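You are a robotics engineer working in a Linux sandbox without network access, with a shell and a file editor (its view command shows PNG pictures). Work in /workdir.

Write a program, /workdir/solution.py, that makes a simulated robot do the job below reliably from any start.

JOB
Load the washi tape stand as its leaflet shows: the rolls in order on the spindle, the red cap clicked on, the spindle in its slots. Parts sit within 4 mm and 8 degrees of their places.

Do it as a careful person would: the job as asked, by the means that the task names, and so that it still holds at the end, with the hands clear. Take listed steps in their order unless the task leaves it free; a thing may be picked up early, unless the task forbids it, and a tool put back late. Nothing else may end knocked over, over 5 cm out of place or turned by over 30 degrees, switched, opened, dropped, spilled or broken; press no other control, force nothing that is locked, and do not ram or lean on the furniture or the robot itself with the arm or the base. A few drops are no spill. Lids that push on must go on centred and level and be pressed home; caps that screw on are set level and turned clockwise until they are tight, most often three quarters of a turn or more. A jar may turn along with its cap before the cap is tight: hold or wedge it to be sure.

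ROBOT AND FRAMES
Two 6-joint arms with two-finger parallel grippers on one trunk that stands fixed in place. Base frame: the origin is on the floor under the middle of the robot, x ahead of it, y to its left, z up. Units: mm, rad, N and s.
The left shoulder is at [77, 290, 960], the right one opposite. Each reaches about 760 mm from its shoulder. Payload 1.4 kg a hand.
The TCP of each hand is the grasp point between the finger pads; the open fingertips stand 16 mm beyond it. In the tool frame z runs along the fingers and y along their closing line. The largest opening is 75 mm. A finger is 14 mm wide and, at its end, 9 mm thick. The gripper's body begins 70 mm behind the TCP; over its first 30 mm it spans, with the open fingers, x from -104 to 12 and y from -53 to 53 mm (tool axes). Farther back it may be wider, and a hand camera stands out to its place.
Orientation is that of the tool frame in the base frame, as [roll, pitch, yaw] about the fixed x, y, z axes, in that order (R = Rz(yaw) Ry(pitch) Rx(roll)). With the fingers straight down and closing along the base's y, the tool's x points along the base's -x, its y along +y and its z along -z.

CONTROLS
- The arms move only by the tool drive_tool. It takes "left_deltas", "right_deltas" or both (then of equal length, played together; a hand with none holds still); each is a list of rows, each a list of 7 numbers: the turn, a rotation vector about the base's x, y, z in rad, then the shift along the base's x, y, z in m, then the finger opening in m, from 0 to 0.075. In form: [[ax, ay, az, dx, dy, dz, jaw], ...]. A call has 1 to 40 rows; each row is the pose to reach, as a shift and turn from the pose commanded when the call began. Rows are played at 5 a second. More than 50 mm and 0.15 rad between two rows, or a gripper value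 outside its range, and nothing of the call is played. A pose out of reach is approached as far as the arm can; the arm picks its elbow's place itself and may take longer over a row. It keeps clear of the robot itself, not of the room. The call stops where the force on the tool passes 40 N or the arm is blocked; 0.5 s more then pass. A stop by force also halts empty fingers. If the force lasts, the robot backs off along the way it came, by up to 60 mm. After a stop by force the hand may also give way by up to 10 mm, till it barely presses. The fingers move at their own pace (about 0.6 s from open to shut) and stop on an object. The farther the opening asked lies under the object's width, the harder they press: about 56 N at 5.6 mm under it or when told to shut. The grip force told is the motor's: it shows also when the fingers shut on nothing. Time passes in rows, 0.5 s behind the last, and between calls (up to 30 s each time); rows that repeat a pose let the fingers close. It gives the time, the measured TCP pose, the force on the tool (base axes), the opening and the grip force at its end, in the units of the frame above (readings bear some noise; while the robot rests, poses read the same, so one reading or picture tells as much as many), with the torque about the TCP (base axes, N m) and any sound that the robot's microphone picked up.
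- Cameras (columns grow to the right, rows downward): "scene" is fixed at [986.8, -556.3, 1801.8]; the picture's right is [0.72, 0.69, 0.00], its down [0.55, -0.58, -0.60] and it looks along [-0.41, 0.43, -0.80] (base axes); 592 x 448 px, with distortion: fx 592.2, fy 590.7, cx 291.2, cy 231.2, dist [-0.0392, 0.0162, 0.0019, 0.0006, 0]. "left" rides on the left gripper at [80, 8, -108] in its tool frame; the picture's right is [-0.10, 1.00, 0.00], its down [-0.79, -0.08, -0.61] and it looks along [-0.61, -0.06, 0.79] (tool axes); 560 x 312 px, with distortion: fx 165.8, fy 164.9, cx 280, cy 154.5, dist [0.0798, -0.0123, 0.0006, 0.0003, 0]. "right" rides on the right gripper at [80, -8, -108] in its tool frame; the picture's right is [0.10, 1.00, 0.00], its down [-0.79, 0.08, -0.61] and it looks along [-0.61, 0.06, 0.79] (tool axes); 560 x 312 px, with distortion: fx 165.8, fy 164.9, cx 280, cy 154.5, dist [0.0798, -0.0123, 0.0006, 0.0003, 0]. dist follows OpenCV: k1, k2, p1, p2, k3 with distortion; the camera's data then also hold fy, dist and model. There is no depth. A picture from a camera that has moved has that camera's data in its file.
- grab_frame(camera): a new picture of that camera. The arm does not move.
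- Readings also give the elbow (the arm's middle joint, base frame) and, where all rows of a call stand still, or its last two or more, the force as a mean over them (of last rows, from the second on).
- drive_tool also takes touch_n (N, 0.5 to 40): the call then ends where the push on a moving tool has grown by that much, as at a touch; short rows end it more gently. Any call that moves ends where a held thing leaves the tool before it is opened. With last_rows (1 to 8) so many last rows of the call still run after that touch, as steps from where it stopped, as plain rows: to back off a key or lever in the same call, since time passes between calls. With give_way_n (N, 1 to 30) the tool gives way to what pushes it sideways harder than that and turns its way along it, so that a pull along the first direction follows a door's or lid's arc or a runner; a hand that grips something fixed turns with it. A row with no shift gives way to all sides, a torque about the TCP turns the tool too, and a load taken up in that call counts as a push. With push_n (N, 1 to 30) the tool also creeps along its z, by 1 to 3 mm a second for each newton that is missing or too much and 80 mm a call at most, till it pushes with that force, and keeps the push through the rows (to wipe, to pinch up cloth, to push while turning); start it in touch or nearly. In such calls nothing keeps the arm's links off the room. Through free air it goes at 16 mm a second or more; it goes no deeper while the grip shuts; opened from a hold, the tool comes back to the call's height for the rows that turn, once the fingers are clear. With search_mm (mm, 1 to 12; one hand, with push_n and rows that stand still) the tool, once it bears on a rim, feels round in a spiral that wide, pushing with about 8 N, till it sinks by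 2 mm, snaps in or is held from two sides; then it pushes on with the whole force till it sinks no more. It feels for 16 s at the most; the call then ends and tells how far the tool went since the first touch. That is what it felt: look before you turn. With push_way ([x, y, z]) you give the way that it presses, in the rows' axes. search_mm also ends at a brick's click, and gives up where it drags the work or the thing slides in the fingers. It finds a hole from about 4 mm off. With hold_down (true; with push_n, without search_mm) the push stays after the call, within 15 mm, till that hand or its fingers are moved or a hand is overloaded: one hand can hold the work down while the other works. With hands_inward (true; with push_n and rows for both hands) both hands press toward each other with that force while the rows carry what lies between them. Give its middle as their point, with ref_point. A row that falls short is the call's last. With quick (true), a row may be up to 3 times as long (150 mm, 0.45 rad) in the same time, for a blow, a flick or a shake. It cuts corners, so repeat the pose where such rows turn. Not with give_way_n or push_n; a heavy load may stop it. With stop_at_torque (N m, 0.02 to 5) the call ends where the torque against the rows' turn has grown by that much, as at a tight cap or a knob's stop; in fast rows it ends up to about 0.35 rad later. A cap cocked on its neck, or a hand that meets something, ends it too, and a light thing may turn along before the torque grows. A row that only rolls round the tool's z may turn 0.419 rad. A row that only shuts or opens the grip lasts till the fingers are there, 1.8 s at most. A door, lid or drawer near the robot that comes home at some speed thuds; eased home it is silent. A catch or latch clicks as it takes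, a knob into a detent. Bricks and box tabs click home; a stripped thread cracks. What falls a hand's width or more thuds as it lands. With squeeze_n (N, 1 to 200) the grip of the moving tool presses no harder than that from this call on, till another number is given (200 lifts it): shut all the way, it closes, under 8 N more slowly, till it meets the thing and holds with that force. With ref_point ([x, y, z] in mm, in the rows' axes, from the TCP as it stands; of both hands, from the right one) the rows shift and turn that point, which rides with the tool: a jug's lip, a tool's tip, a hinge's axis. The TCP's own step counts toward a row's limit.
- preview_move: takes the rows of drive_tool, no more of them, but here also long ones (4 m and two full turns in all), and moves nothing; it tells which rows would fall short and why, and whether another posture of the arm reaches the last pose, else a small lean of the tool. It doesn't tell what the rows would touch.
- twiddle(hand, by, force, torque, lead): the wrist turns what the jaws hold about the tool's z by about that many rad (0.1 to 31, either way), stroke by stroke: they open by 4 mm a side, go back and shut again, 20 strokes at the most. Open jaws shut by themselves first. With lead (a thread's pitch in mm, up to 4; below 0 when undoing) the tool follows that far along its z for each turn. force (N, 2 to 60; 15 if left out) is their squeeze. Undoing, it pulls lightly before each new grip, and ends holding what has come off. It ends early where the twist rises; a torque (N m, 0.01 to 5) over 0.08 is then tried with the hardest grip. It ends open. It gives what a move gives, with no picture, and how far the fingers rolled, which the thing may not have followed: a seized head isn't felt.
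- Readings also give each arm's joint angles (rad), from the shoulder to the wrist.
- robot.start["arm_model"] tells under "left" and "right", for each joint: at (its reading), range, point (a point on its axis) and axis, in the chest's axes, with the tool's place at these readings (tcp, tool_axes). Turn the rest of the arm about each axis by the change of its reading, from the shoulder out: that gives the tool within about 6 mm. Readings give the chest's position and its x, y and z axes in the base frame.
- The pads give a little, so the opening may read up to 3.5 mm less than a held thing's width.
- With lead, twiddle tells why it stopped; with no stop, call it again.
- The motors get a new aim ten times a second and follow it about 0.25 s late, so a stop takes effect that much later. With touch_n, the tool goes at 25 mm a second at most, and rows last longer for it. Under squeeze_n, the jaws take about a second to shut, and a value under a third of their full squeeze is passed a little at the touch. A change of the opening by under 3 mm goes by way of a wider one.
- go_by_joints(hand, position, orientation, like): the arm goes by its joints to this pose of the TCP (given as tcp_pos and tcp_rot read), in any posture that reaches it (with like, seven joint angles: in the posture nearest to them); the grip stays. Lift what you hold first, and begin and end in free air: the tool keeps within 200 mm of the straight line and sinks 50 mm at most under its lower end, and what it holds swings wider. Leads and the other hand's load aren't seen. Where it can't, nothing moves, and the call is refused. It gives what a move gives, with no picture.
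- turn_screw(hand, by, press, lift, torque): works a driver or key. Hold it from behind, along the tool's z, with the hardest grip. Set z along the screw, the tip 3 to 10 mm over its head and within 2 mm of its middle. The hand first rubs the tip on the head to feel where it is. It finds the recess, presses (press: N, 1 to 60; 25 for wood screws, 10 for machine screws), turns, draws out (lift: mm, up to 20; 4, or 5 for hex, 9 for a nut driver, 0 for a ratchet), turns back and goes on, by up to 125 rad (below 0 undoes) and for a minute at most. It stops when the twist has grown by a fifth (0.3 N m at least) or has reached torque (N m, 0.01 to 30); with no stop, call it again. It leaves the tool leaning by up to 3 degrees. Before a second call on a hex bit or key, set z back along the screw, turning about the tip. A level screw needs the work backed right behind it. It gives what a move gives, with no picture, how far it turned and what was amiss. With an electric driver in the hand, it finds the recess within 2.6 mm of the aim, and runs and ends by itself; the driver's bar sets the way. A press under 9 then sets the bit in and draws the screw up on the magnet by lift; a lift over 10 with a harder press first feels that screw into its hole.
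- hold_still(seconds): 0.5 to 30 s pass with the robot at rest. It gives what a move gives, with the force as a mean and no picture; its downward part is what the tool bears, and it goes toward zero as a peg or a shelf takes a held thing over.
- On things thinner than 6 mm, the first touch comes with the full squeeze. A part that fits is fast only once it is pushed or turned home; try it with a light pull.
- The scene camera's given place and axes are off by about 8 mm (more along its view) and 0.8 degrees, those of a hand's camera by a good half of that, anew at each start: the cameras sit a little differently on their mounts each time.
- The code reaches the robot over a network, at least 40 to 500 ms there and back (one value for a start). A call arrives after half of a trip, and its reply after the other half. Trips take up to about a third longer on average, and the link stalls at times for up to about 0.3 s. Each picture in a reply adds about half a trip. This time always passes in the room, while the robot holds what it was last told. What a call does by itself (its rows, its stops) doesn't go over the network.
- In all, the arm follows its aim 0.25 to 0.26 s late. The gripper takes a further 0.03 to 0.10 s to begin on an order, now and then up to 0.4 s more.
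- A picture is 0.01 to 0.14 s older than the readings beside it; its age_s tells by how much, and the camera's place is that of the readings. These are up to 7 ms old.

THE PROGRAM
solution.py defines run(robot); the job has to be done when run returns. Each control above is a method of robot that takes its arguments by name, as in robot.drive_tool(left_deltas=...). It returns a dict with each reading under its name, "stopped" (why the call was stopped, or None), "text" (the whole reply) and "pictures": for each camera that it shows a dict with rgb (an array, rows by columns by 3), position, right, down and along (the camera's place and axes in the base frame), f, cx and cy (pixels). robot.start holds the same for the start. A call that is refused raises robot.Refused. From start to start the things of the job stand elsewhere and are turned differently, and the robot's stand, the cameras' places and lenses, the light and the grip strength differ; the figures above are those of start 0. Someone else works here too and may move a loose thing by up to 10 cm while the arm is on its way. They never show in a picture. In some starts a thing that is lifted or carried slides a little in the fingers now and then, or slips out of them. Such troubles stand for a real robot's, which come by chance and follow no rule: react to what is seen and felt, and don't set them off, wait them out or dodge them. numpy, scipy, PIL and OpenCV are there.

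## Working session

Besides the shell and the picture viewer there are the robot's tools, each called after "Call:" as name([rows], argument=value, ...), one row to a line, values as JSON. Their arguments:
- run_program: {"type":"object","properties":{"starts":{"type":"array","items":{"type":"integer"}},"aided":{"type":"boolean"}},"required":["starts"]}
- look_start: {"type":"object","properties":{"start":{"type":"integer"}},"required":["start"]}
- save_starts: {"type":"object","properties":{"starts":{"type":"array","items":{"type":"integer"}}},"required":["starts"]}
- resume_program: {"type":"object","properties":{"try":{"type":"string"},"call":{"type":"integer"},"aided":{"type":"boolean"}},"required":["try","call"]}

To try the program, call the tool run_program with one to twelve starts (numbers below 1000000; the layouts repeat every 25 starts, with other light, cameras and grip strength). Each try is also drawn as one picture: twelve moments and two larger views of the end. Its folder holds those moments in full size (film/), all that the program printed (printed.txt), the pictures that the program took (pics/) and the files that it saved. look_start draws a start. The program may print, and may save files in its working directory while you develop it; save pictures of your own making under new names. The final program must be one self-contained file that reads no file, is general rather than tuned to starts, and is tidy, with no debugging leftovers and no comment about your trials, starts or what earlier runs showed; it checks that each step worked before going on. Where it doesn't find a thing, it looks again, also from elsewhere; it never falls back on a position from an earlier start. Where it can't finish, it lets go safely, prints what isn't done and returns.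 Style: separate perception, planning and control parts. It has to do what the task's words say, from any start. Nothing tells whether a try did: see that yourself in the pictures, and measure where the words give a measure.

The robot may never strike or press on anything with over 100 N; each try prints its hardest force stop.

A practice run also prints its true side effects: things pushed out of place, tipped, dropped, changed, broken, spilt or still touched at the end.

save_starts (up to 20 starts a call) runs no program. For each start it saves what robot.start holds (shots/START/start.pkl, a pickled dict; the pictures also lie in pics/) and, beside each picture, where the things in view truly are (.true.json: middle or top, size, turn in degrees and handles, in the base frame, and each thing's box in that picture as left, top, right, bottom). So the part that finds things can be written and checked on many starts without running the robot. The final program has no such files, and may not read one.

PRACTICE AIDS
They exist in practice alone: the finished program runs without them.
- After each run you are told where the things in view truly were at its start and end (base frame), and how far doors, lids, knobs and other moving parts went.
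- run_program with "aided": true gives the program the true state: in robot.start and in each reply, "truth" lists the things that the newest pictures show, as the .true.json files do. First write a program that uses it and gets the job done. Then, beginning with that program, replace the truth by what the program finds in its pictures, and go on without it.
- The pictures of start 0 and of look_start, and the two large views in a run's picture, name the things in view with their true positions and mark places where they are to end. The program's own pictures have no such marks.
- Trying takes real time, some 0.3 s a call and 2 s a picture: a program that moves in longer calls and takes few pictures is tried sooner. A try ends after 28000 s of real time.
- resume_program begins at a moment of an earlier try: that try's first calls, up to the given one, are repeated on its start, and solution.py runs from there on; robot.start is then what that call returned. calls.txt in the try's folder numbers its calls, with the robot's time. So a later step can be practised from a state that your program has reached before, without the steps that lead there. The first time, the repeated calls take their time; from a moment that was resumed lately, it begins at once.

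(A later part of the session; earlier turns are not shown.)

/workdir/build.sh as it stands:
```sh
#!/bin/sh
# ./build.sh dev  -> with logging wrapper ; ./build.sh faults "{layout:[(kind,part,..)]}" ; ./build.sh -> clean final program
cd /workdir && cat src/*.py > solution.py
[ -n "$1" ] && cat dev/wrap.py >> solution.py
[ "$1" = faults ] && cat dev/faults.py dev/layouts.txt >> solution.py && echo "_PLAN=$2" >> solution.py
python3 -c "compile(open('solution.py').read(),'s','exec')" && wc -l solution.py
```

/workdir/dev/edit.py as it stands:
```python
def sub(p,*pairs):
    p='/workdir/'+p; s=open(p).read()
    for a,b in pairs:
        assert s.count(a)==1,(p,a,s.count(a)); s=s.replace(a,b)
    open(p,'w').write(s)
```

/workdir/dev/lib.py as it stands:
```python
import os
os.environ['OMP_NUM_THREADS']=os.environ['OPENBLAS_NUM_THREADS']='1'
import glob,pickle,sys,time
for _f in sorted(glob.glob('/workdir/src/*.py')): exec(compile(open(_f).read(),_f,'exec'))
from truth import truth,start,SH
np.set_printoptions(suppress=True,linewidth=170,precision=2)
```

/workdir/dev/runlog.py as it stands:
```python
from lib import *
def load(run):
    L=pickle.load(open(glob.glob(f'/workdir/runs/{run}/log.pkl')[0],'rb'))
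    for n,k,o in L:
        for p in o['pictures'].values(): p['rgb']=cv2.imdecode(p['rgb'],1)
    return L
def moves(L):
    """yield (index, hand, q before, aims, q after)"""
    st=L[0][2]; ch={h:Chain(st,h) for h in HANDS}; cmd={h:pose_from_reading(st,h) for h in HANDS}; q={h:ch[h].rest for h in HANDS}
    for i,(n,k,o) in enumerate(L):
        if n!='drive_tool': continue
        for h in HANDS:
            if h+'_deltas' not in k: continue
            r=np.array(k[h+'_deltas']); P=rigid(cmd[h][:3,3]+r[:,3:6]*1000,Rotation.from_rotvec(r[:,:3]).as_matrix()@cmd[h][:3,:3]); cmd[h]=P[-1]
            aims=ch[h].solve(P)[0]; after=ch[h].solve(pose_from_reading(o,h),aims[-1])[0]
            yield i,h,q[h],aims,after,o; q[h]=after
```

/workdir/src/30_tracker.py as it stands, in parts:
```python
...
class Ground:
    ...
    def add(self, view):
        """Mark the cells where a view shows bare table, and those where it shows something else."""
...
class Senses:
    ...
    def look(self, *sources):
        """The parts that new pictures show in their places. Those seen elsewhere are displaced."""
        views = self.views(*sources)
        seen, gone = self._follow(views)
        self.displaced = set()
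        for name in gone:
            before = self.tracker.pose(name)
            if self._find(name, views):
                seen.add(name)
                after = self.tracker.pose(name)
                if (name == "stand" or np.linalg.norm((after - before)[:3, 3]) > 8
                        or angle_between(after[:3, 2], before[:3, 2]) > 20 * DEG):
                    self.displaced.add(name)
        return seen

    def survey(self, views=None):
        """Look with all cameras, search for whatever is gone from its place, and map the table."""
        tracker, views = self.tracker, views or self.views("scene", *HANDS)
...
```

Call:
run_program(starts=[7006,7023,7007,7020,7014,7015,7004,7009,7031,7048,7011,7021], aided=true)

```text
start 7006: the program ran to its end; ended at 472 s after 186 calls; force stops 0; side effects: none; picture: runs/040_start7006/film.png
truly, at the start (base frame, mm): tape stand middle [474.0, 72.0, 761.0], turned -179.0 degrees; tape spindle middle [372.0, 4.0, 783.0], turned -87.0 degrees; yellow washi tape roll middle [632.0, 76.0, 737.0], turned -52.0 degrees; teal washi tape roll middle [519.0, -102.0, 742.0], turned 122.0 degrees; pink washi tape roll middle [577.0, 134.0, 737.0], turned 49.0 degrees; blue washi tape roll middle [511.0, 206.0, 740.0], turned 139.0 degrees; spindle cap middle [316.0, 218.0, 739.0], turned -36.0 degrees; carousel knob middle [601.0, -170.0, 743.0], turned -45.0 degrees; tape stand leaflet middle [703.0, 310.0, 863.0], turned -51.0 degrees; bearing ring middle [654.0, -230.0, 734.0], turned -45.0 degrees
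truly, at the end (base frame, mm): tape stand middle [393.0, 115.0, 761.0], turned 179.0 degrees; tape spindle middle [395.0, 115.0, 776.0], turned 89.0 degrees; yellow washi tape roll middle [423.0, 115.0, 775.0], turned 89.0 degrees; teal washi tape roll middle [402.0, 115.0, 775.0], turned -91.0 degrees; pink washi tape roll middle [381.0, 115.0, 775.0], turned -87.0 degrees; blue washi tape roll middle [363.0, 116.0, 775.0], turned -91.0 degrees; spindle cap middle [344.0, 116.0, 776.0], turned 89.0 degrees
Setback: the stand moved
Done: the rolls and the cap are on the spindle, and it lies in the stand.
calls 187 pics 73 real 930 cpu 112 t 469.6

start 7023: the program ran to its end; ended at 426 s after 195 calls; force stops 0; side effects: none; picture: runs/040_start7023/film.png
truly, at the start (base frame, mm): tape stand middle [416.0, -27.0, 761.0], turned 130.0 degrees; tape spindle middle [594.0, -15.0, 783.0], turned -93.0 degrees; yellow washi tape roll middle [608.0, 110.0, 737.0], turned 4.0 degrees; teal washi tape roll middle [509.0, -221.0, 742.0], turned -97.0 degrees; pink washi tape roll middle [529.0, 70.0, 737.0], turned 166.0 degrees; blue washi tape roll middle [545.0, -134.0, 740.0], turned -37.0 degrees; spindle cap middle [323.0, 109.0, 739.0], turned 127.0 degrees; tape stand leaflet middle [704.0, 220.0, 863.0], turned -45.0 degrees
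truly, at the end (base frame, mm): tape stand middle [416.0, -27.0, 761.0], turned 130.0 degrees; tape spindle middle [418.0, -30.0, 776.0], turned -140.0 degrees; yellow washi tape roll middle [436.0, -51.0, 775.0], turned -139.0 degrees; teal washi tape roll middle [423.0, -36.0, 775.0], turned -139.0 degrees; pink washi tape roll middle [409.0, -19.0, 775.0], turned 40.0 degrees; blue washi tape roll middle [397.0, -6.0, 775.0], turned -140.0 degrees; spindle cap middle [385.0, 8.0, 776.0], turned 40.0 degrees
Done: the rolls and the cap are on the spindle, and it lies in the stand.
calls 196 pics 75 real 943 cpu 130 t 424.9

start 7007: the program ran to its end; ended at 385 s after 168 calls; force stops 0; side effects: none; picture: runs/040_start7007/film.png
truly, at the start (base frame, mm): tape stand middle [473.0, -34.0, 761.0], turned -90.0 degrees; tape spindle middle [466.0, 112.0, 783.0], turned 179.0 degrees; yellow washi tape roll middle [379.0, -153.0, 737.0], turned 113.0 degrees; teal washi tape roll middle [574.0, -151.0, 742.0], turned 85.0 degrees; pink washi tape roll middle [555.0, 107.0, 737.0], turned -99.0 degrees; blue washi tape roll middle [426.0, 197.0, 740.0], turned -47.0 degrees; spindle cap middle [382.0, 77.0, 739.0], turned 88.0 degrees; carousel knob middle [405.0, -295.0, 743.0], turned -90.0 degrees; bearing ring middle [400.0, -375.0, 734.0], turned -90.0 degrees; carousel turntable middle [565.0, -315.0, 786.0], turned -70.0 degrees
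truly, at the end (base frame, mm): tape stand middle [473.0, -34.0, 761.0], turned -90.0 degrees; tape spindle middle [473.0, -38.0, 776.0], turned 1.0 degrees; yellow washi tape roll middle [473.0, -65.0, 775.0], turned 1.0 degrees; teal washi tape roll middle [473.0, -45.0, 775.0], turned 1.0 degrees; pink washi tape roll middle [473.0, -24.0, 775.0], turned -180.0 degrees; blue washi tape roll middle [473.0, -6.0, 775.0], turned -179.0 degrees; spindle cap middle [473.0, 13.0, 776.0], turned 1.0 degrees; carousel knob middle [405.0, -295.0, 743.0], turned -90.0 degrees; bearing ring middle [400.0, -375.0, 734.0], turned -90.0 degrees; carousel foot middle [480.0, -510.0, 805.0], turned -90.0 degrees; carousel turntable middle [565.0, -315.0, 786.0], turned -70.0 degrees; yellow pen cup middle [420.0, -632.0, 774.0], turned -98.0 degrees
Done: the rolls and the cap are on the spindle, and it lies in the stand.
calls 169 pics 65 real 870 cpu 103 t 383.9

start 7020: the program ran to its end; ended at 438 s after 207 calls; force stops 0; side effects: none; picture: runs/040_start7020/film.png
truly, at the start (base frame, mm): tape stand middle [568.0, -116.0, 761.0], turned 48.0 degrees; tape spindle middle [334.0, -30.0, 783.0], turned -159.0 degrees; yellow washi tape roll middle [514.0, -235.0, 737.0], turned 118.0 degrees; teal washi tape roll middle [693.0, -52.0, 742.0], turned 111.0 degrees; pink washi tape roll middle [447.0, -19.0, 737.0], turned -86.0 degrees; blue washi tape roll middle [390.0, -93.0, 740.0], turned -9.0 degrees; spindle cap middle [547.0, 94.0, 739.0], turned 128.0 degrees; carousel knob middle [672.0, -382.0, 743.0], turned -45.0 degrees
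truly, at the end (base frame, mm): tape stand middle [569.0, -116.0, 761.0], turned 47.0 degrees; tape spindle middle [571.0, -114.0, 776.0], turned 137.0 degrees; yellow washi tape roll middle [590.0, -93.0, 775.0], turned 137.0 degrees; teal washi tape roll middle [577.0, -108.0, 775.0], turned -43.0 degrees; pink washi tape roll middle [562.0, -124.0, 775.0], turned 137.0 degrees; blue washi tape roll middle [550.0, -137.0, 775.0], turned -43.0 degrees; spindle cap middle [537.0, -151.0, 776.0], turned -43.0 degrees
Done: the rolls and the cap are on the spindle, and it lies in the stand.
calls 208 pics 76 real 971 cpu 117 t 437.6

start 7014: the program ran to its end; ended at 374 s after 167 calls; force stops 0; side effects: none; picture: runs/040_start7014/film.png
truly, at the start (base frame, mm): tape stand middle [505.0, 150.0, 761.0], turned 22.0 degrees; tape spindle middle [622.0, 316.0, 783.0], turned 165.0 degrees; yellow washi tape roll middle [406.0, -131.0, 737.0], turned -48.0 degrees; teal washi tape roll middle [380.0, 244.0, 742.0], turned -125.0 degrees; pink washi tape roll middle [467.0, 37.0, 737.0], turned 175.0 degrees; blue washi tape roll middle [602.0, -24.0, 740.0], turned -28.0 degrees; spindle cap middle [387.0, 170.0, 739.0], turned -171.0 degrees; yellow pen cup middle [420.0, -532.0, 774.0], turned -98.0 degrees; carousel foot middle [480.0, -410.0, 805.0], turned -90.0 degrees; bearing ring middle [400.0, -275.0, 734.0], turned -90.0 degrees; blue pen cup middle [427.0, -635.0, 762.0], turned 5.0 degrees; carousel knob middle [405.0, -195.0, 743.0], turned -90.0 degrees; teal pen cup middle [589.0, -538.0, 768.0], turned 82.0 degrees; red pen cup middle [579.0, -632.0, 780.0], turned -80.0 degrees; carousel turntable middle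 [565.0, -215.0, 786.0], turned -70.0 degrees
truly, at the end (base frame, mm): tape stand middle [505.0, 150.0, 761.0], turned 22.0 degrees; tape spindle middle [508.0, 151.0, 776.0], turned -68.0 degrees; yellow washi tape roll middle [534.0, 161.0, 775.0], turned 112.0 degrees; teal washi tape roll middle [514.0, 153.0, 775.0], turned 112.0 degrees; pink washi tape roll middle [495.0, 146.0, 775.0], turned -67.0 degrees; blue washi tape roll middle [479.0, 139.0, 775.0], turned 113.0 degrees; spindle cap middle [461.0, 132.0, 776.0], turned -67.0 degrees; bearing ring middle [400.0, -275.0, 734.0], turned -90.0 degrees; carousel knob middle [405.0, -195.0, 743.0], turned -90.0 degrees; yellow pen cup middle [420.0, -532.0, 774.0], turned -98.0 degrees; carousel foot middle [480.0, -410.0, 805.0], turned -90.0 degrees; carousel turntable middle [565.0, -215.0, 786.0], turned -70.0 degrees
Done: the rolls and the cap are on the spindle, and it lies in the stand.
calls 168 pics 68 real 919 cpu 122 t 373.7

start 7015: the program ran to its end; ended at 582 s after 249 calls; force stops 0; side effects: none; picture: runs/040_start7015/film.png
truly, at the start (base frame, mm): tape stand middle [464.0, 35.0, 761.0], turned 110.0 degrees; tape spindle middle [588.0, 113.0, 783.0], turned 54.0 degrees; yellow washi tape roll middle [578.0, -52.0, 737.0], turned -132.0 degrees; teal washi tape roll middle [545.0, -183.0, 742.0], turned 41.0 degrees; pink washi tape roll middle [338.0, 2.0, 737.0], turned -50.0 degrees; blue washi tape roll middle [655.0, -8.0, 740.0], turned -171.0 degrees; spindle cap middle [495.0, 200.0, 739.0], turned -64.0 degrees; tape stand leaflet middle [708.0, 221.0, 863.0], turned -45.0 degrees; carousel knob middle [636.0, -276.0, 743.0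], turned -45.0 degrees; bearing ring middle [689.0, -336.0, 734.0], turned -45.0 degrees
truly, at the end (base frame, mm): tape stand middle [464.0, 35.0, 761.0], turned 110.0 degrees; tape spindle middle [465.0, 33.0, 776.0], turned -160.0 degrees; yellow washi tape roll middle [474.0, 7.0, 775.0], turned 20.0 degrees; teal washi tape roll middle [467.0, 27.0, 775.0], turned -160.0 degrees; pink washi tape roll middle [460.0, 46.0, 775.0], turned -160.0 degrees; blue washi tape roll middle [454.0, 63.0, 775.0], turned -160.0 degrees; spindle cap middle [448.0, 81.0, 776.0], turned 20.0 degrees
Setback: the yellow did not go over the spindle
Done: the rolls and the cap are on the spindle, and it lies in the stand.
calls 250 pics 91 real 1146 cpu 146 t 580.3

start 7004: the program ran to its end; ended at 546 s after 229 calls; force stops 0; side effects: none; picture: runs/040_start7004/film.png
truly, at the start (base frame, mm): tape stand middle [457.0, 90.0, 761.0], turned -15.0 degrees; tape spindle middle [526.0, -164.0, 783.0], turned -155.0 degrees; yellow washi tape roll middle [600.0, 108.0, 737.0], turned 124.0 degrees; teal washi tape roll middle [384.0, -92.0, 742.0], turned 145.0 degrees; pink washi tape roll middle [573.0, -101.0, 737.0], turned 167.0 degrees; blue washi tape roll middle [329.0, 51.0, 740.0], turned 40.0 degrees; spindle cap middle [407.0, 215.0, 739.0], turned 123.0 degrees; carousel knob middle [636.0, -276.0, 743.0], turned -45.0 degrees; tape stand leaflet middle [717.0, 225.0, 863.0], turned -42.0 degrees; bearing ring middle [689.0, -336.0, 734.0], turned -45.0 degrees
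truly, at the end (base frame, mm): tape stand middle [446.0, 7.0, 761.0], turned -13.0 degrees; tape spindle middle [450.0, 6.0, 776.0], turned -103.0 degrees; yellow washi tape roll middle [478.0, 0.0, 775.0], turned -103.0 degrees; teal washi tape roll middle [457.0, 5.0, 775.0], turned -104.0 degrees; pink washi tape roll middle [437.0, 9.0, 775.0], turned -103.0 degrees; blue washi tape roll middle [420.0, 13.0, 775.0], turned 77.0 degrees; spindle cap middle [401.0, 18.0, 776.0], turned 77.0 degrees
Setback: the yellow moved
Done: the rolls and the cap are on the spindle, and it lies in the stand.
calls 230 pics 86 real 1128 cpu 177 t 544.6

start 7009: the program ran to its end; ended at 470 s after 215 calls; force stops 0; side effects: none; picture: runs/040_start7009/film.png
truly, at the start (base frame, mm): tape stand middle [517.0, -63.0, 761.0], turned -119.0 degrees; tape spindle middle [401.0, -2.0, 783.0], turned -89.0 degrees; yellow washi tape roll middle [690.0, -7.0, 737.0], turned -7.0 degrees; teal washi tape roll middle [571.0, -227.0, 742.0], turned 26.0 degrees; pink washi tape roll middle [543.0, 124.0, 737.0], turned 21.0 degrees; blue washi tape roll middle [317.0, 55.0, 740.0], turned 69.0 degrees; spindle cap middle [407.0, 99.0, 739.0], turned -172.0 degrees; tape stand leaflet middle [686.0, 225.0, 863.0], turned -41.0 degrees; carousel knob middle [636.0, -276.0, 743.0], turned -45.0 degrees; bearing ring middle [689.0, -336.0, 734.0], turned -45.0 degrees
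truly, at the end (base frame, mm): tape stand middle [517.0, -63.0, 761.0], turned -119.0 degrees; tape spindle middle [518.0, -60.0, 776.0], turned 150.0 degrees; yellow washi tape roll middle [532.0, -36.0, 775.0], turned -30.0 degrees; teal washi tape roll middle [521.0, -55.0, 775.0], turned -29.0 degrees; pink washi tape roll middle [511.0, -73.0, 775.0], turned -30.0 degrees; blue washi tape roll middle [503.0, -88.0, 775.0], turned -30.0 degrees; spindle cap middle [493.0, -104.0, 776.0], turned 150.0 degrees
Setback: the cap moved
Done: the rolls and the cap are on the spindle, and it lies in the stand.
calls 216 pics 80 real 936 cpu 116 t 469.0

start 7031: the program ran to its end; ended at 454 s after 231 calls; force stops 0; side effects: none; picture: runs/040_start7031/film.png
truly, at the start (base frame, mm): tape stand middle [474.0, 72.0, 761.0], turned -179.0 degrees; tape spindle middle [372.0, 4.0, 783.0], turned -87.0 degrees; yellow washi tape roll middle [632.0, 75.0, 737.0], turned -52.0 degrees; teal washi tape roll middle [519.0, -102.0, 742.0], turned 122.0 degrees; pink washi tape roll middle [577.0, 134.0, 737.0], turned 49.0 degrees; blue washi tape roll middle [511.0, 206.0, 740.0], turned 139.0 degrees; spindle cap middle [316.0, 218.0, 739.0], turned -36.0 degrees; tape stand leaflet middle [703.0, 310.0, 863.0], turned -51.0 degrees; carousel knob middle [601.0, -170.0, 743.0], turned -45.0 degrees
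truly, at the end (base frame, mm): tape stand middle [474.0, 72.0, 761.0], turned -179.0 degrees; tape spindle middle [477.0, 72.0, 776.0], turned 91.0 degrees; yellow washi tape roll middle [505.0, 72.0, 775.0], turned 91.0 degrees; teal washi tape roll middle [484.0, 72.0, 775.0], turned -89.0 degrees; pink washi tape roll middle [463.0, 71.0, 775.0], turned -89.0 degrees; blue washi tape roll middle [445.0, 71.0, 775.0], turned -89.0 degrees; spindle cap middle [426.0, 71.0, 776.0], turned 91.0 degrees
Setback: the cap did not go over the spindle
Done: the rolls and the cap are on the spindle, and it lies in the stand.
calls 232 pics 85 real 974 cpu 108 t 452.9

start 7048: the program ran to its end; ended at 390 s after 177 calls; force stops 0; side effects: none; picture: runs/040_start7048/film.png
truly, at the start (base frame, mm): tape stand middle [416.0, -27.0, 761.0], turned 130.0 degrees; tape spindle middle [594.0, -15.0, 783.0], turned -93.0 degrees; yellow washi tape roll middle [608.0, 110.0, 737.0], turned 4.0 degrees; teal washi tape roll middle [508.0, -221.0, 742.0], turned -97.0 degrees; pink washi tape roll middle [529.0, 70.0, 737.0], turned 166.0 degrees; blue washi tape roll middle [545.0, -134.0, 740.0], turned -37.0 degrees; spindle cap middle [323.0, 109.0, 739.0], turned 127.0 degrees; tape stand leaflet middle [704.0, 220.0, 863.0], turned -45.0 degrees; carousel knob middle [636.0, -276.0, 743.0], turned -45.0 degrees
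truly, at the end (base frame, mm): tape stand middle [416.0, -27.0, 761.0], turned 130.0 degrees; tape spindle middle [418.0, -30.0, 776.0], turned -140.0 degrees; yellow washi tape roll middle [436.0, -51.0, 775.0], turned -140.0 degrees; teal washi tape roll middle [422.0, -36.0, 775.0], turned -139.0 degrees; pink washi tape roll middle [409.0, -19.0, 775.0], turned 40.0 degrees; blue washi tape roll middle [397.0, -6.0, 775.0], turned -140.0 degrees; spindle cap middle [385.0, 8.0, 776.0], turned 40.0 degrees
Done: the rolls and the cap are on the spindle, and it lies in the stand.
calls 178 pics 73 real 880 cpu 117 t 388.9

start 7011: the program ran to its end; ended at 366 s after 162 calls; force stops 0; side effects: none; picture: runs/040_start7011/film.png
truly, at the start (base frame, mm): tape stand middle [497.0, 20.0, 761.0], turned -127.0 degrees; tape spindle middle [507.0, -108.0, 783.0], turned 135.0 degrees; yellow washi tape roll middle [677.0, 48.0, 737.0], turned 64.0 degrees; teal washi tape roll middle [570.0, -166.0, 742.0], turned -15.0 degrees; pink washi tape roll middle [328.0, 116.0, 737.0], turned 41.0 degrees; blue washi tape roll middle [532.0, 160.0, 740.0], turned -39.0 degrees; spindle cap middle [389.0, 54.0, 739.0], turned -84.0 degrees; tape stand leaflet middle [710.0, 261.0, 863.0], turned -39.0 degrees
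truly, at the end (base frame, mm): tape stand middle [497.0, 20.0, 761.0], turned -127.0 degrees; tape spindle middle [499.0, 21.0, 776.0], turned -37.0 degrees; yellow washi tape roll middle [515.0, 44.0, 775.0], turned 143.0 degrees; teal washi tape roll middle [502.0, 26.0, 775.0], turned 143.0 degrees; pink washi tape roll middle [490.0, 10.0, 775.0], turned 143.0 degrees; blue washi tape roll middle [480.0, -4.0, 775.0], turned 143.0 degrees; spindle cap middle [468.0, -19.0, 776.0], turned -37.0 degrees
Done: the rolls and the cap are on the spindle, and it lies in the stand.
calls 163 pics 63 real 835 cpu 97 t 365.1

start 7021: the program ran to its end; ended at 333 s after 157 calls; force stops 0; side effects: none; picture: runs/040_start7021/film.png
truly, at the start (base frame, mm): tape stand middle [543.0, -34.0, 761.0], turned 134.0 degrees; tape spindle middle [349.0, 76.0, 783.0], turned 157.0 degrees; yellow washi tape roll middle [471.0, 202.0, 737.0], turned -163.0 degrees; teal washi tape roll middle [399.0, -68.0, 742.0], turned 125.0 degrees; pink washi tape roll middle [539.0, 136.0, 737.0], turned 160.0 degrees; blue washi tape roll middle [653.0, -9.0, 740.0], turned -118.0 degrees; spindle cap middle [434.0, 59.0, 739.0], turned 123.0 degrees; tape stand leaflet middle [699.0, 208.0, 863.0], turned -45.0 degrees; carousel knob middle [636.0, -276.0, 743.0], turned -45.0 degrees
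truly, at the end (base frame, mm): tape stand middle [543.0, -34.0, 761.0], turned 134.0 degrees; tape spindle middle [545.0, -37.0, 776.0], turned 44.0 degrees; yellow washi tape roll middle [565.0, -57.0, 775.0], turned 44.0 degrees; teal washi tape roll middle [550.0, -42.0, 775.0], turned 45.0 degrees; pink washi tape roll middle [536.0, -28.0, 775.0], turned 45.0 degrees; blue washi tape roll middle [524.0, -15.0, 775.0], turned -135.0 degrees; spindle cap middle [510.0, -1.0, 776.0], turned 44.0 degrees
Done: the rolls and the cap are on the spindle, and it lies in the stand.
calls 158 pics 63 real 846 cpu 109 t 332.4
```

```bash
cd /workdir && cp -r src src_bak11; grep -E "SURVEY|find|SETBACK|PLAN" runs/040_start7004/trace.txt | head -12 | cut -c1-200; for r in 040_start7015 040_start7031 038_start652180; do echo == $r; grep -B12 -A12 "SETBACK.*did not go over" runs/$r/trace.txt | cut -c1-210; done
```

```text
[0] SURVEY st(466, 91, 760) sp(531, -164, 783) ca(417, 217, 739) ye(609, 107, 737) te(389, -89, 742) pi(579, -102, 737) bl(337, 54, 739) lost 
[0] PLAN yellow pick 2.8 left 35 [610. 107. 730.] [610. 107. 730.] 
[11] PLAN yellow set down 2.4 left 35 [614.  99. 757.] [458. -24. 730.] 
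[13]   find stand False [469.  84. 730.] tilt 0
[13]   find pink False [ 582. -110.  730.] tilt 0
[17]   find stand False [469.  83. 730.] tilt 0
[17]   find yellow True [459. -25. 745.] tilt 0
[17]   find pink False [ 582. -110.  730.] tilt 0
[17] SETBACK the yellow moved
[22]   find stand True [455.  -0. 730.] tilt 0
[22] SURVEY st(454, 0, 760) sp(531, -173, 783) ca(419, 208, 738) ye(457, -26, 752) te(389, -98, 742) pi(579, -111, 737) bl(338, 45, 739) lost 
[22] PLAN yellow pick 1.1 right 28 [457. -26. 745.] [457. -26. 745.] 
== 040_start7015
[10]   look left  ye70 te85 bl81 | yellow-spindle [ -13.4 -167.2  -21.5] tilt 1 grip 45 [ 9. -0. 19.] TRUE [ -11. -166.  -21.] tilt 0/0
[10] PLAN yellow deliver 0.0 left 45 [596. -61. 754.] [609. 107. 765.] 
[11]   travel left 3 [607. 109. 900.] miss [ 4.2 -0.4  3.4] [-0.1 -0.6 -0.2] F [1.7, -0.8, -0.5]
[13]   look left  sp98 ye74 te98 bl96 | yellow-spindle [  5.7  -2.7 107. ] tilt 1 grip 45 [ 9. -0. 19.] TRUE [  6.  -3. 106.] tilt 0/0
[13]   look scene st91 sp98 ca95 ye68 te93 pi99 bl90 | yellow-spindle [  6.4  -2.9 106.7] tilt 1 grip 45 [ 9. -0. 20.] TRUE [  6.  -3. 106.] tilt 0/0
[16]   settle miss [ 1.4 -0.2  0.2] [-0.  -0.2  0.2] F [0.6, -0.6, -0.2]
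[17]   look left  st90!0.1 sp89 ye69 te91 bl91 | yellow-spindle [ 1.7 -0.5 64.6] tilt 0 grip 45 [ 9. -0. 20.] TRUE [ 1.  0. 65.] tilt 1/0
[19]   settle miss [-0.1  0.6 -0.2] [-0.2 -0.  -0.1] F [-0.3, 0.6, -0.2]
[20]   look left  st89!0.1 sp91 ye72 te86 bl85 | yellow-spindle [-0.1  0.9 64.6] tilt 0 grip 45 [ 9. -0. 20.] TRUE [-1.  1. 65.] tilt 1/0
[21]   glide miss [2.7 0.3 3.4] [-0.1 -0.5  0.1] F [-0.4, 0.3, -0.7]
[22]   glide miss [ 5.2 -0.8  7.8] [-0.5 -1.4 -0.1] F [-1.4, 1.1, -0.2]
[23]   look left  st77!0.1 sp88 ye68 te95 bl89 | yellow-spindle [ 4.6 -0.9 47.6] tilt 2 grip 45 [ 9. -0. 19.] TRUE [ 2.  0. 47.] tilt 0/2
[23] SETBACK the yellow did not go over the spindle
[25]   glide miss [1.5 0.5 2. ] [-0.3 -0.7  0.1] F [-2.3, 1.0, -0.8]
[28]   look scene st89 sp94 ca94 ye71 te91 pi97 bl81 | yellow-spindle [ 5.9 -0.2 83.5] tilt 2 grip 45 [ 9. -0. 20.] TRUE [ 5.  0. 84.] tilt 1/0
[28]   look left  sp93 ye75 te97 bl95 | yellow-spindle [ 5.6 -1.1 83.8] tilt 2 grip 45 [ 9. -0. 20.] TRUE [ 5.  0. 84.] tilt 1/0
[28]   look right st85 sp75 te73 pi81 bl56 | yellow-spindle [ 5.5 -1.1 83.8] tilt 2 grip 45 [ 9. -0. 19.] TRUE [ 5.  0. 84.] tilt 1/0
[28] SURVEY st(480, 29, 761) sp(608, 105, 783) ca(516, 194, 738) te(558, -191, 742) pi(353, 0, 737) bl(672, -16, 740) lost 
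[28] PLAN yellow deliver 2.0 left 45 [614. 104. 860.] [608. 106. 765.] 
[29]   travel left 2 [599. 106. 896.] miss [-1.2  0.6 -0.7] [-0.   0.1 -0.4] F [-3.4, 1.1, -0.4]
[31]   look left  sp90 ye73 bl93 | yellow-spindle [ -1.4   0.8 100.4] tilt 0 grip 45 [ 9. -0. 19.] TRUE [ -1.   1. 100.] tilt 2/0
[31]   look scene st90 sp97 ca95 ye64 te91 pi99 bl87 | yellow-spindle [ -1.1   0.7 100.3] tilt 0 grip 45 [ 9. -0. 20.] TRUE [ -1.   1. 100.] tilt 2/0
[34]   settle miss [-1.6 -0.6 -1.7] [ 0.1  0.2 -0. ] F [-2.4, 0.5, -0.6]
[35]   look left  sp92 ye68 bl81 | yellow-spindle [-1.5 -0.3 63. ] tilt 0 grip 45 [ 9. -0. 20.] TRUE [-2.  0. 63.] tilt 2/0
[38]   settle miss [ 2.   1.3 -0.9] [-0.1  0.  -0.1] F [0.2, 0.8, -0.3]
== 040_start7031
[149]   look left  st90 sp38 ca90 ye64 te81 pi63 bl88 | cap-spindle [-1.3  4.  81. ] tilt 3 grip 15 [ 2.  0. 26.] TRUE [-1.  4. 81.] tilt 2/0
[149]   look scene st90 sp16!0.3 ca87 ye50 te74 pi62 bl88 | cap-spindle [-1.2  3.8 80.8] tilt 3 grip 14 [ 2.  0. 26.] TRUE [-1.  4. 81.] tilt 2/0
[152]   settle miss [ 1.4  0.2 -0.7] [ 0.1 -0.   0.1] F [-0.7, 0.9, 0.0]
[153]   look left  st90 sp29!0.2 ca91 ye48 te80 pi56 bl86 | cap-spindle [ 1.5  0.  66.1] tilt 1 grip 15 [ 2.  0. 26.] TRUE [ 1.  0. 66.] tilt 4/0
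[156]   settle miss [ 1.9 -0.3  0.9] [-0.   0.  -0.2] F [-0.1, -0.2, -0.4]
[157]   look left  st91 sp40 ca91 ye52 te78 pi62 bl85 | cap-spindle [ 2.2  0.4 67.1] tilt 0 grip 15 [ 2.  0. 26.] TRUE [ 2.  1. 68.] tilt 5/0
[159]   settle miss [-0.2  0.5 -0.1] [ 0.  -0.1  0.1] F [-0.6, 0.0, 0.2]
[160]   look left  st90 sp0!0.1 ca83 ye64 te82 pi69 bl77 | cap-spindle [-2.2  0.7 64.5] tilt 1 grip 14 [ 4.  0. 27.] TRUE [-1.  0. 63.] tilt 5/0
[163]   settle miss [-0.2 -0.4 -0.5] [-0.   0.2  0.1] F [0.2, -0.8, -1.1]
[164]   look left  st90 sp0!0.1 ca89 ye49 te75 pi60 bl86 | cap-spindle [ 0.4 -0.  65.4] tilt 0 grip 14 [ 4.  0. 28.] TRUE [ 2.  0. 65.] tilt 5/0
[165]   glide miss [ 3.  -2.5  7.7] [-0.4 -0.6 -0. ] F [2.1, -2.0, 5.1]
[166]   look left  st90 sp31!0.2 ca90 ye65 te85 pi72 bl86 | cap-spindle [ 3.1 -2.4 63.5] tilt 0 grip 15 [ 4.  0. 29.] TRUE [ 4. -3. 63.] tilt 6/0
[166] SETBACK the cap did not go over the spindle
[168]   glide miss [ 2.6 -2.4  3.5] [-0.4 -0.4  0.1] F [1.7, -1.4, 1.0]
[171]   look scene st89 sp4!0.2 ca86 ye54 te74 pi58 bl84 | cap-spindle [ 6.7 -5.2 85.3] tilt 1 grip 15 [ 3.  0. 30.] TRUE [ 7. -5. 86.] tilt 6/0
[171]   look left  st90 sp24!0.4 ca88 ye52 te82 pi58 bl87 | cap-spindle [ 6.6 -5.2 85.3] tilt 1 grip 15 [ 3.  0. 30.] TRUE [ 7. -5. 86.] tilt 6/0
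[171]   look right st78 ye0!0.1 | cap-spindle [ 6.6 -5.2 85.3] tilt 1 grip 15 [ 3.  0. 30.] TRUE [ 7. -5. 86.] tilt 6/0
[171] SURVEY st(490, 77, 761) sp(387, 8, 782) lost 
[171] PLAN cap deliver 0.1 left 13 [394.   3. 859.] [387.   9. 824.] 
[172]   travel left 2 [386.  14. 889.] miss [-1.6  0.9  0.4] [0.1 0.3 0.1] F [-1.3, 0.7, -1.7]
[174]   look left  st77 sp43 ca91 ye35!0.2 te81 pi38 bl86 | cap-spindle [-1.2  1.3 85.6] tilt 2 grip 15 [ 3.  0. 30.] TRUE [-1.  1. 86.] tilt 3/0
[174]   look scene st89 sp18!0.3 ca89 ye53 te74 pi62 bl87 | cap-spindle [-1.2  1.2 85.5] tilt 1 grip 14 [ 3.  0. 30.] TRUE [-1.  1. 86.] tilt 3/0
[175]   settle miss [0.3 0.6 0.2] [0.2 0.1 0. ] F [1.3, -0.8, 0.4]
[176]   look left  st84 sp0!0.1 ca88 ye50 te84 pi63 bl84 | cap-spindle [ 0.4  1.6 66.4] tilt 1 grip 15 [ 3.  0. 30.] TRUE [ 1.  2. 67.] tilt 3/0
[179]   settle miss [ 0.1  1.7 -1.4] [-0.  -0.1  0. ] F [-1.0, 0.6, -1.3]
== 038_start652180
[74]   jaw 0 44.0
[75]   glide miss [1.  0.2 0.1] [-0.2 -0.4  0.1] F [-1.1, 0.4, -0.1]
[76]   look left  pi94 bl82!0.1 | pink-spindle [176.2 131.4 -20.5] tilt 1 grip 50 [ 8. -0. 15.] TRUE [180. 124. -21.] tilt 0/0
[76] PLAN pink deliver 1.7 left 50 [682.  89. 756.] [506. -42. 789.] 
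[77]   travel left 4 [504. -38. 876.] miss [ 2.7 -0.6 -1. ] [-0.  -0.3  0.2] F [0.6, -1.0, -0.3]
[79]   look left  sp62 ye0!0.1 te96 pi92 | pink-spindle [ 1.1  4.  82.1] tilt 0 grip 50 [10.  0. 13.] TRUE [ 2.  3. 82.] tilt 0/0
[79]   look scene st71 sp66 ca97 ye50 te93 pi95 bl96 | pink-spindle [ 1.8  3.3 81.9] tilt 0 grip 50 [ 9.  0. 14.] TRUE [ 2.  3. 82.] tilt 0/0
[81]   settle miss [0.1 0.1 0.5] [-0.3 -0.1  0. ] F [-0.8, -0.5, -0.3]
[82]   look left  sp64 ye76 te95 pi89 | pink-spindle [-0.1  0.5 65.4] tilt 1 grip 50 [10.  0. 14.] TRUE [ 0.  0. 66.] tilt 1/0
[83]   glide miss [ 3.7 -1.8  5.5] [-0.5 -0.6 -0. ] F [0.3, -0.4, 0.2]
[84]   glide miss [ 6.3 -3.8 10.3] [-1.2 -1.5  0.1] F [-0.3, -0.3, 1.2]
[85]   look left  sp68 ye90 te86 pi92 | pink-spindle [ 5.  -3.4 49.2] tilt 2 grip 50 [10.  0. 13.] TRUE [ 5. -4. 50.] tilt 2/2
[85] SETBACK the pink did not go over the spindle
[87]   glide miss [1.5 0.3 2.6] [-0.3 -0.5  0. ] F [-1.0, 1.0, -1.2]
[90]   look scene st71 sp66 ca97 ye54 te93 pi94 bl97 | pink-spindle [ 6.7 -3.6 84.3] tilt 3 grip 50 [10.  0. 14.] TRUE [ 7. -6. 86.] tilt 3/0
[90]   look left  sp69 te95 pi82 | pink-spindle [ 6.6 -4.3 85.1] tilt 3 grip 50 [10.  0. 13.] TRUE [ 7. -6. 86.] tilt 3/0
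[90]   look right sp41 ye6!0.5 te62 pi43 bl54 | pink-spindle [ 6.5 -4.6 84.8] tilt 3 grip 50 [10.  0. 13.] TRUE [ 7. -6. 86.] tilt 3/0
[90] SURVEY st(463, 279, 761) sp(507, -41, 783) ca(401, 32, 738) bl(569, 165, 739) lost 
[90] PLAN pink deliver 2.4 left 50 [514. -46. 860.] [507. -41. 789.] 
[91]   travel left 4 [502. -41. 875.] miss [-1.3  0.1 -2. ] [ 0.4  0.3 -0.1] F [0.7, -0.6, -0.5]
[93]   look left  sp81 te94 pi86 bl91 | pink-spindle [-0.9 -1.1 83.8] tilt 1 grip 49 [ 9. -0. 13.] TRUE [ 0. -1. 84.] tilt 0/0
[93]   look scene st88 sp70 ca97 ye51 te93 pi92 bl97 | pink-spindle [ 0.4 -1.1 83.6] tilt 1 grip 49 [ 9. -0. 14.] TRUE [ 0. -1. 84.] tilt 0/0
[96]   settle miss [ 0.6 -1.8  0.7] [-0.2 -0.2 -0.2] F [-1.7, 2.7, -1.7]
[97]   look left  sp73 ye67 te94 pi87 bl84 | pink-spindle [ 0.6 -0.7 65.7] tilt 0 grip 49 [ 9. -0. 14.] TRUE [ 1. -1. 66.] tilt 1/0
[98]   glide miss [ 0.7 -0.5  3.3] [-0.3 -0.5  0.1] F [-1.1, 0.9, -0.4]
```

```bash
cd /workdir/dev && sed -n 14,40p ../runs/040_start7004/trace.txt | cut -c1-200; cat show.py | head -20; python3 - <<'EOF'
from runlog import *
L=load('040_start7004')
ims=[]
for i in range(10,23):
    for c,p in L[i][2]['pictures'].items():
        im=p['rgb'][...,::-1].copy(); im=cv2.resize(im,(560,420)) if c=='scene' else np.pad(im,((0,108),(0,0),(0,0)))
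        cv2.putText(im,f'{i} {c}',(5,20),0,0.7,(0,255,255),2); ims.append(im)
ims=(ims+[ims[0]*0]*6)[:6]
cv2.imwrite('a.png',np.vstack([np.hstack(ims[:3]),np.hstack(ims[3:])]))
EOF
```

```text
[12]   travel left 4 [454. -20. 787.] miss [-0.8  0.9  1.8] [-0.1 -0.  -0.2] F [-0.4, -0.3, 0.2]
[13]   retry left ['teal', 'yellow']
[13]   look left  st0!0.5 sp52!0.1 ye89 te93 pi16!0.7 | yellow-spindle [-76.9 150.2 -13.1] tilt 2 grip 36 [10.  0. 21.] TRUE [-79. 149. -13.] tilt 2/0
[13]   find stand False [469.  84. 730.] tilt 0
[13]   find pink False [ 582. -110.  730.] tilt 0
[14]   glide miss [ 2.8 -1.2 14.9] [-0.1 -0.4  0.4] F [-3.6, 2.1, 8.7]
[15]   jaw 59 58.9
[16]   glide miss [ 1.4 -1.8  2.9] [-0.3 -0.5 -0. ] F [1.6, 0.0, -0.1]
[17]   retry left ['spindle', 'teal']
[17]   look left  st0!0.5 sp89 ye8!1.0 te96 pi30!1.0
[17]   find stand False [469.  83. 730.] tilt 0
[17]   find yellow True [459. -25. 745.] tilt 0
[17]   find pink False [ 582. -110.  730.] tilt 0
[17] SETBACK the yellow moved
[19]   glide miss [ 2.1 -2.4  5.9] [-0.5 -0.7  0.1] F [0.7, 0.3, -0.5]
[22]   look scene st0!0.6 sp97 ca98 ye88 te98 pi96 bl96
[22]   look left  st0!0.5 sp92 ye86 te97 pi62
[22]   look right st0!0.3 sp87 ye76 te92 pi41 bl92
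[22]   find stand True [455.  -0. 730.] tilt 0
[22] SURVEY st(454, 0, 760) sp(531, -173, 783) ca(419, 208, 738) ye(457, -26, 752) te(389, -98, 742) pi(579, -111, 737) bl(338, 45, 739) lost 
[22] PLAN yellow pick 1.1 right 28 [457. -26. 745.] [457. -26. 745.] 
[23]   travel left 2 [ 240.  315. 1018.] miss [0.5 0.1 2.7] [ 0.  -1.   0.1] F [0.6, 0.4, 0.1]
[24]   travel right 2 [451. -27. 804.] miss [-2.7  0.4 -1.3] [-0.1  0.3  0.4] F [-0.9, -0.9, 0.5]
[25]   look right st69 sp89 ca94 ye98 te99 pi85 bl95!0.1
[28]   settle miss [ 0.  -0.3 -0.9] [ 0.   0.2 -0.1] F [-0.7, -1.3, -0.1]
[29]   look right st69 sp94 ca96 ye93 te99 pi82 bl99!0.1
[30]   glide miss [1.  0.  0.9] [ 0.1  0.  -0.1] F [0.0, 0.3, 1.0]
# show.py run out.png scale idx[:x0,y0,x1,y1] ...
from runlog import *
L=load(sys.argv[1]); sc=float(sys.argv[3]); ims=[]
for a in sys.argv[4:]:
    i,_,box=a.partition(':'); p=list(L[int(i)][2]['pictures'].values())[0]; im=p['rgb'][...,::-1]
    if box: x0,y0,x1,y1=map(int,box.split(',')); im=im[y0:y1,x0:x1]
    im=np.clip(im*(130/np.percentile(im,80)),0,255).astype(np.uint8)
    ims.append(cv2.resize(im,None,fx=sc,fy=sc,interpolation=cv2.INTER_CUBIC))
h=max(i.shape[0] for i in ims); ims=[cv2.copyMakeBorder(i,0,h-i.shape[0],0,4,0) for i in ims]
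cv2.imwrite(sys.argv[2],np.hstack(ims))
```

View /workdir/dev/a.png

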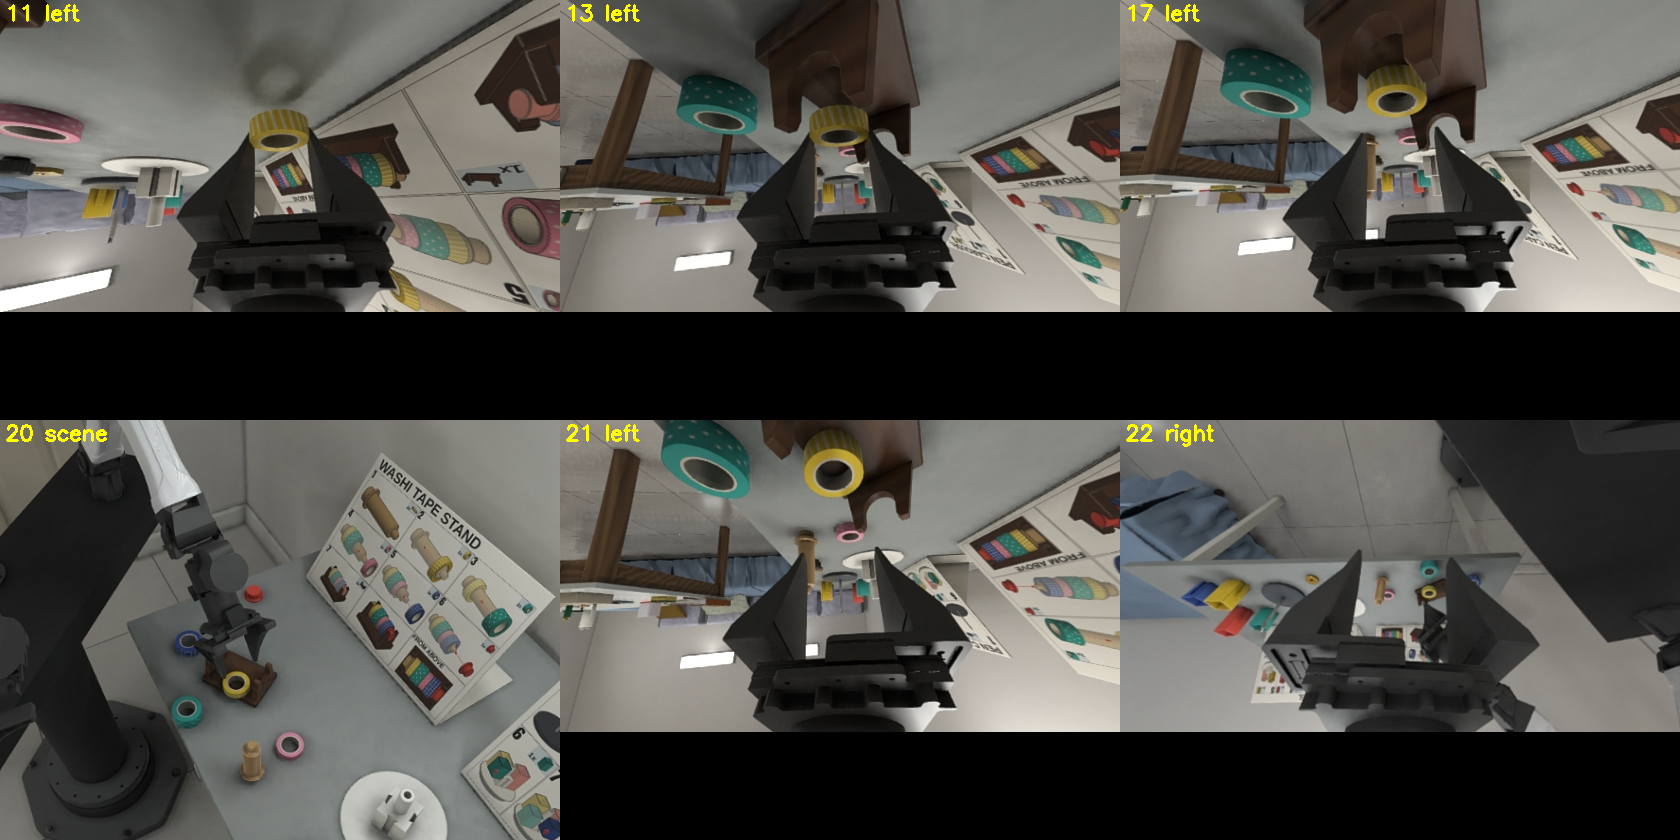

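```bash
cd /workdir/dev && python3 - <<'EOF'
from edit import sub
sub('src/30_tracker.py',
('''        """The parts that new pictures show in their places. Those seen elsewhere are displaced."""
''','''        """The parts that new pictures show in their places. Those seen elsewhere are displaced.
        The scene camera searches for what a hand's camera misses."""
'''),
('''                    self.displaced.add(name)
        return seen
''','''                    self.displaced.add(name)
        if not (seen.issuperset(gone) or self.displaced or "scene" in sources):
            seen |= self.look("scene")
        return seen
'''))
EOF
cd .. && grep -c "find .* False" runs/040_*/trace.txt runs/036_*/trace.txt; grep -n "self.senses.look\|self.look(" src/60_job.py; grep -h -B2 "find .* False" runs/040_*/trace.txt | cut -c1-150 | head -60
```

```text
runs/040_start7004/trace.txt:4
runs/040_start7006/trace.txt:0
runs/040_start7007/trace.txt:0
runs/040_start7009/trace.txt:0
runs/040_start7011/trace.txt:0
runs/040_start7014/trace.txt:2
runs/040_start7015/trace.txt:0
runs/040_start7020/trace.txt:0
runs/040_start7021/trace.txt:0
runs/040_start7023/trace.txt:0
runs/040_start7031/trace.txt:0
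runs/040_start7048/trace.txt:0
runs/036_start3001/trace.txt:0
runs/036_start3003/trace.txt:0
runs/036_start3005/trace.txt:0
runs/036_start3008/trace.txt:1
runs/036_start3012/trace.txt:0
runs/036_start3014/trace.txt:0
runs/036_start3016/trace.txt:0
runs/036_start3019/trace.txt:0
23:        seen = self.senses.look(*sources)
31:            seen = self.look(*cameras)
94:            self.look(move.hand)
188:        self.look(move.hand)
359:        self.senses.look(arm.hand, "scene")
[13]   retry left ['teal', 'yellow']
[13]   look left  st0!0.5 sp52!0.1 ye89 te93 pi16!0.7 | yellow-spindle [-76.9 150.2 -13.1] tilt 2 grip 36 [10.  0. 21.] TRUE [-79. 149. -13.] tilt 2/0
[13]   find stand False [469.  84. 730.] tilt 0
[13]   find pink False [ 582. -110.  730.] tilt 0
--
[17]   retry left ['spindle', 'teal']
[17]   look left  st0!0.5 sp89 ye8!1.0 te96 pi30!1.0
[17]   find stand False [469.  83. 730.] tilt 0
[17]   find yellow True [459. -25. 745.] tilt 0
[17]   find pink False [ 582. -110.  730.] tilt 0
--
[13]   look left  sp98 ye93 | yellow-spindle [  5.1  -6.8 104.6] tilt 1 grip 34 [ 6. -0. 21.] TRUE [  4.  -7. 106.] tilt 1/0
[13]   look scene st92 sp98 ca98 ye87 te98 pi18!1.0 bl98 | yellow-spindle [  4.7  -6.7 104.9] tilt 1 grip 34 [ 6. -0. 21.] TRUE [  4.  -7. 106.] tilt 
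[13]   find pink False [468.  36. 730.] tilt 0
--
[36]   look left  st87!0.1 sp74 ye97 te95 | teal-spindle [-2.  -1.9 84.9] tilt 1 grip 34 [10. -0. 24.] TRUE [-4. -2. 87.] tilt 1/0
[36]   look scene st93 sp62 ca97 ye98 te91 pi14!1.0 bl99 | teal-spindle [-2.4 -1.9 85.1] tilt 1 grip 34 [10. -0. 24.] TRUE [-4. -2. 87.] tilt 1/0
[36]   find pink False [467.  36. 730.] tilt 0
```

```bash
cd /workdir && ./build.sh && awk 'length>100' solution.py | wc -l && cp -r src src_bak12 && cp solution.py solution_clean_v3.py.txt && md5sum solution.py; python3 -c "
import numpy as np
r=np.random.default_rng(5); l=r.permutation(25); s=[int(r.integers(400,39000))*25+int(k) for k in l]; print(s[:12],s[12:24],s[24:], l)"
```

```text
2422 solution.py
0
7a4c91e518c452858fe14f0c1b5d671b  solution.py
[876273, 779759, 824687, 121678, 388668, 616031, 485774, 652557, 663011, 649701, 68670, 935544] [546167, 881891, 271952, 358854, 858872, 190365, 71960, 370813, 665400, 127955, 849646, 339114] [229358] [23  9 12  3 18  6 24  7 11  1 20 19 17 16  2  4 22 15 10 13  0  5 21 14
  8]
```

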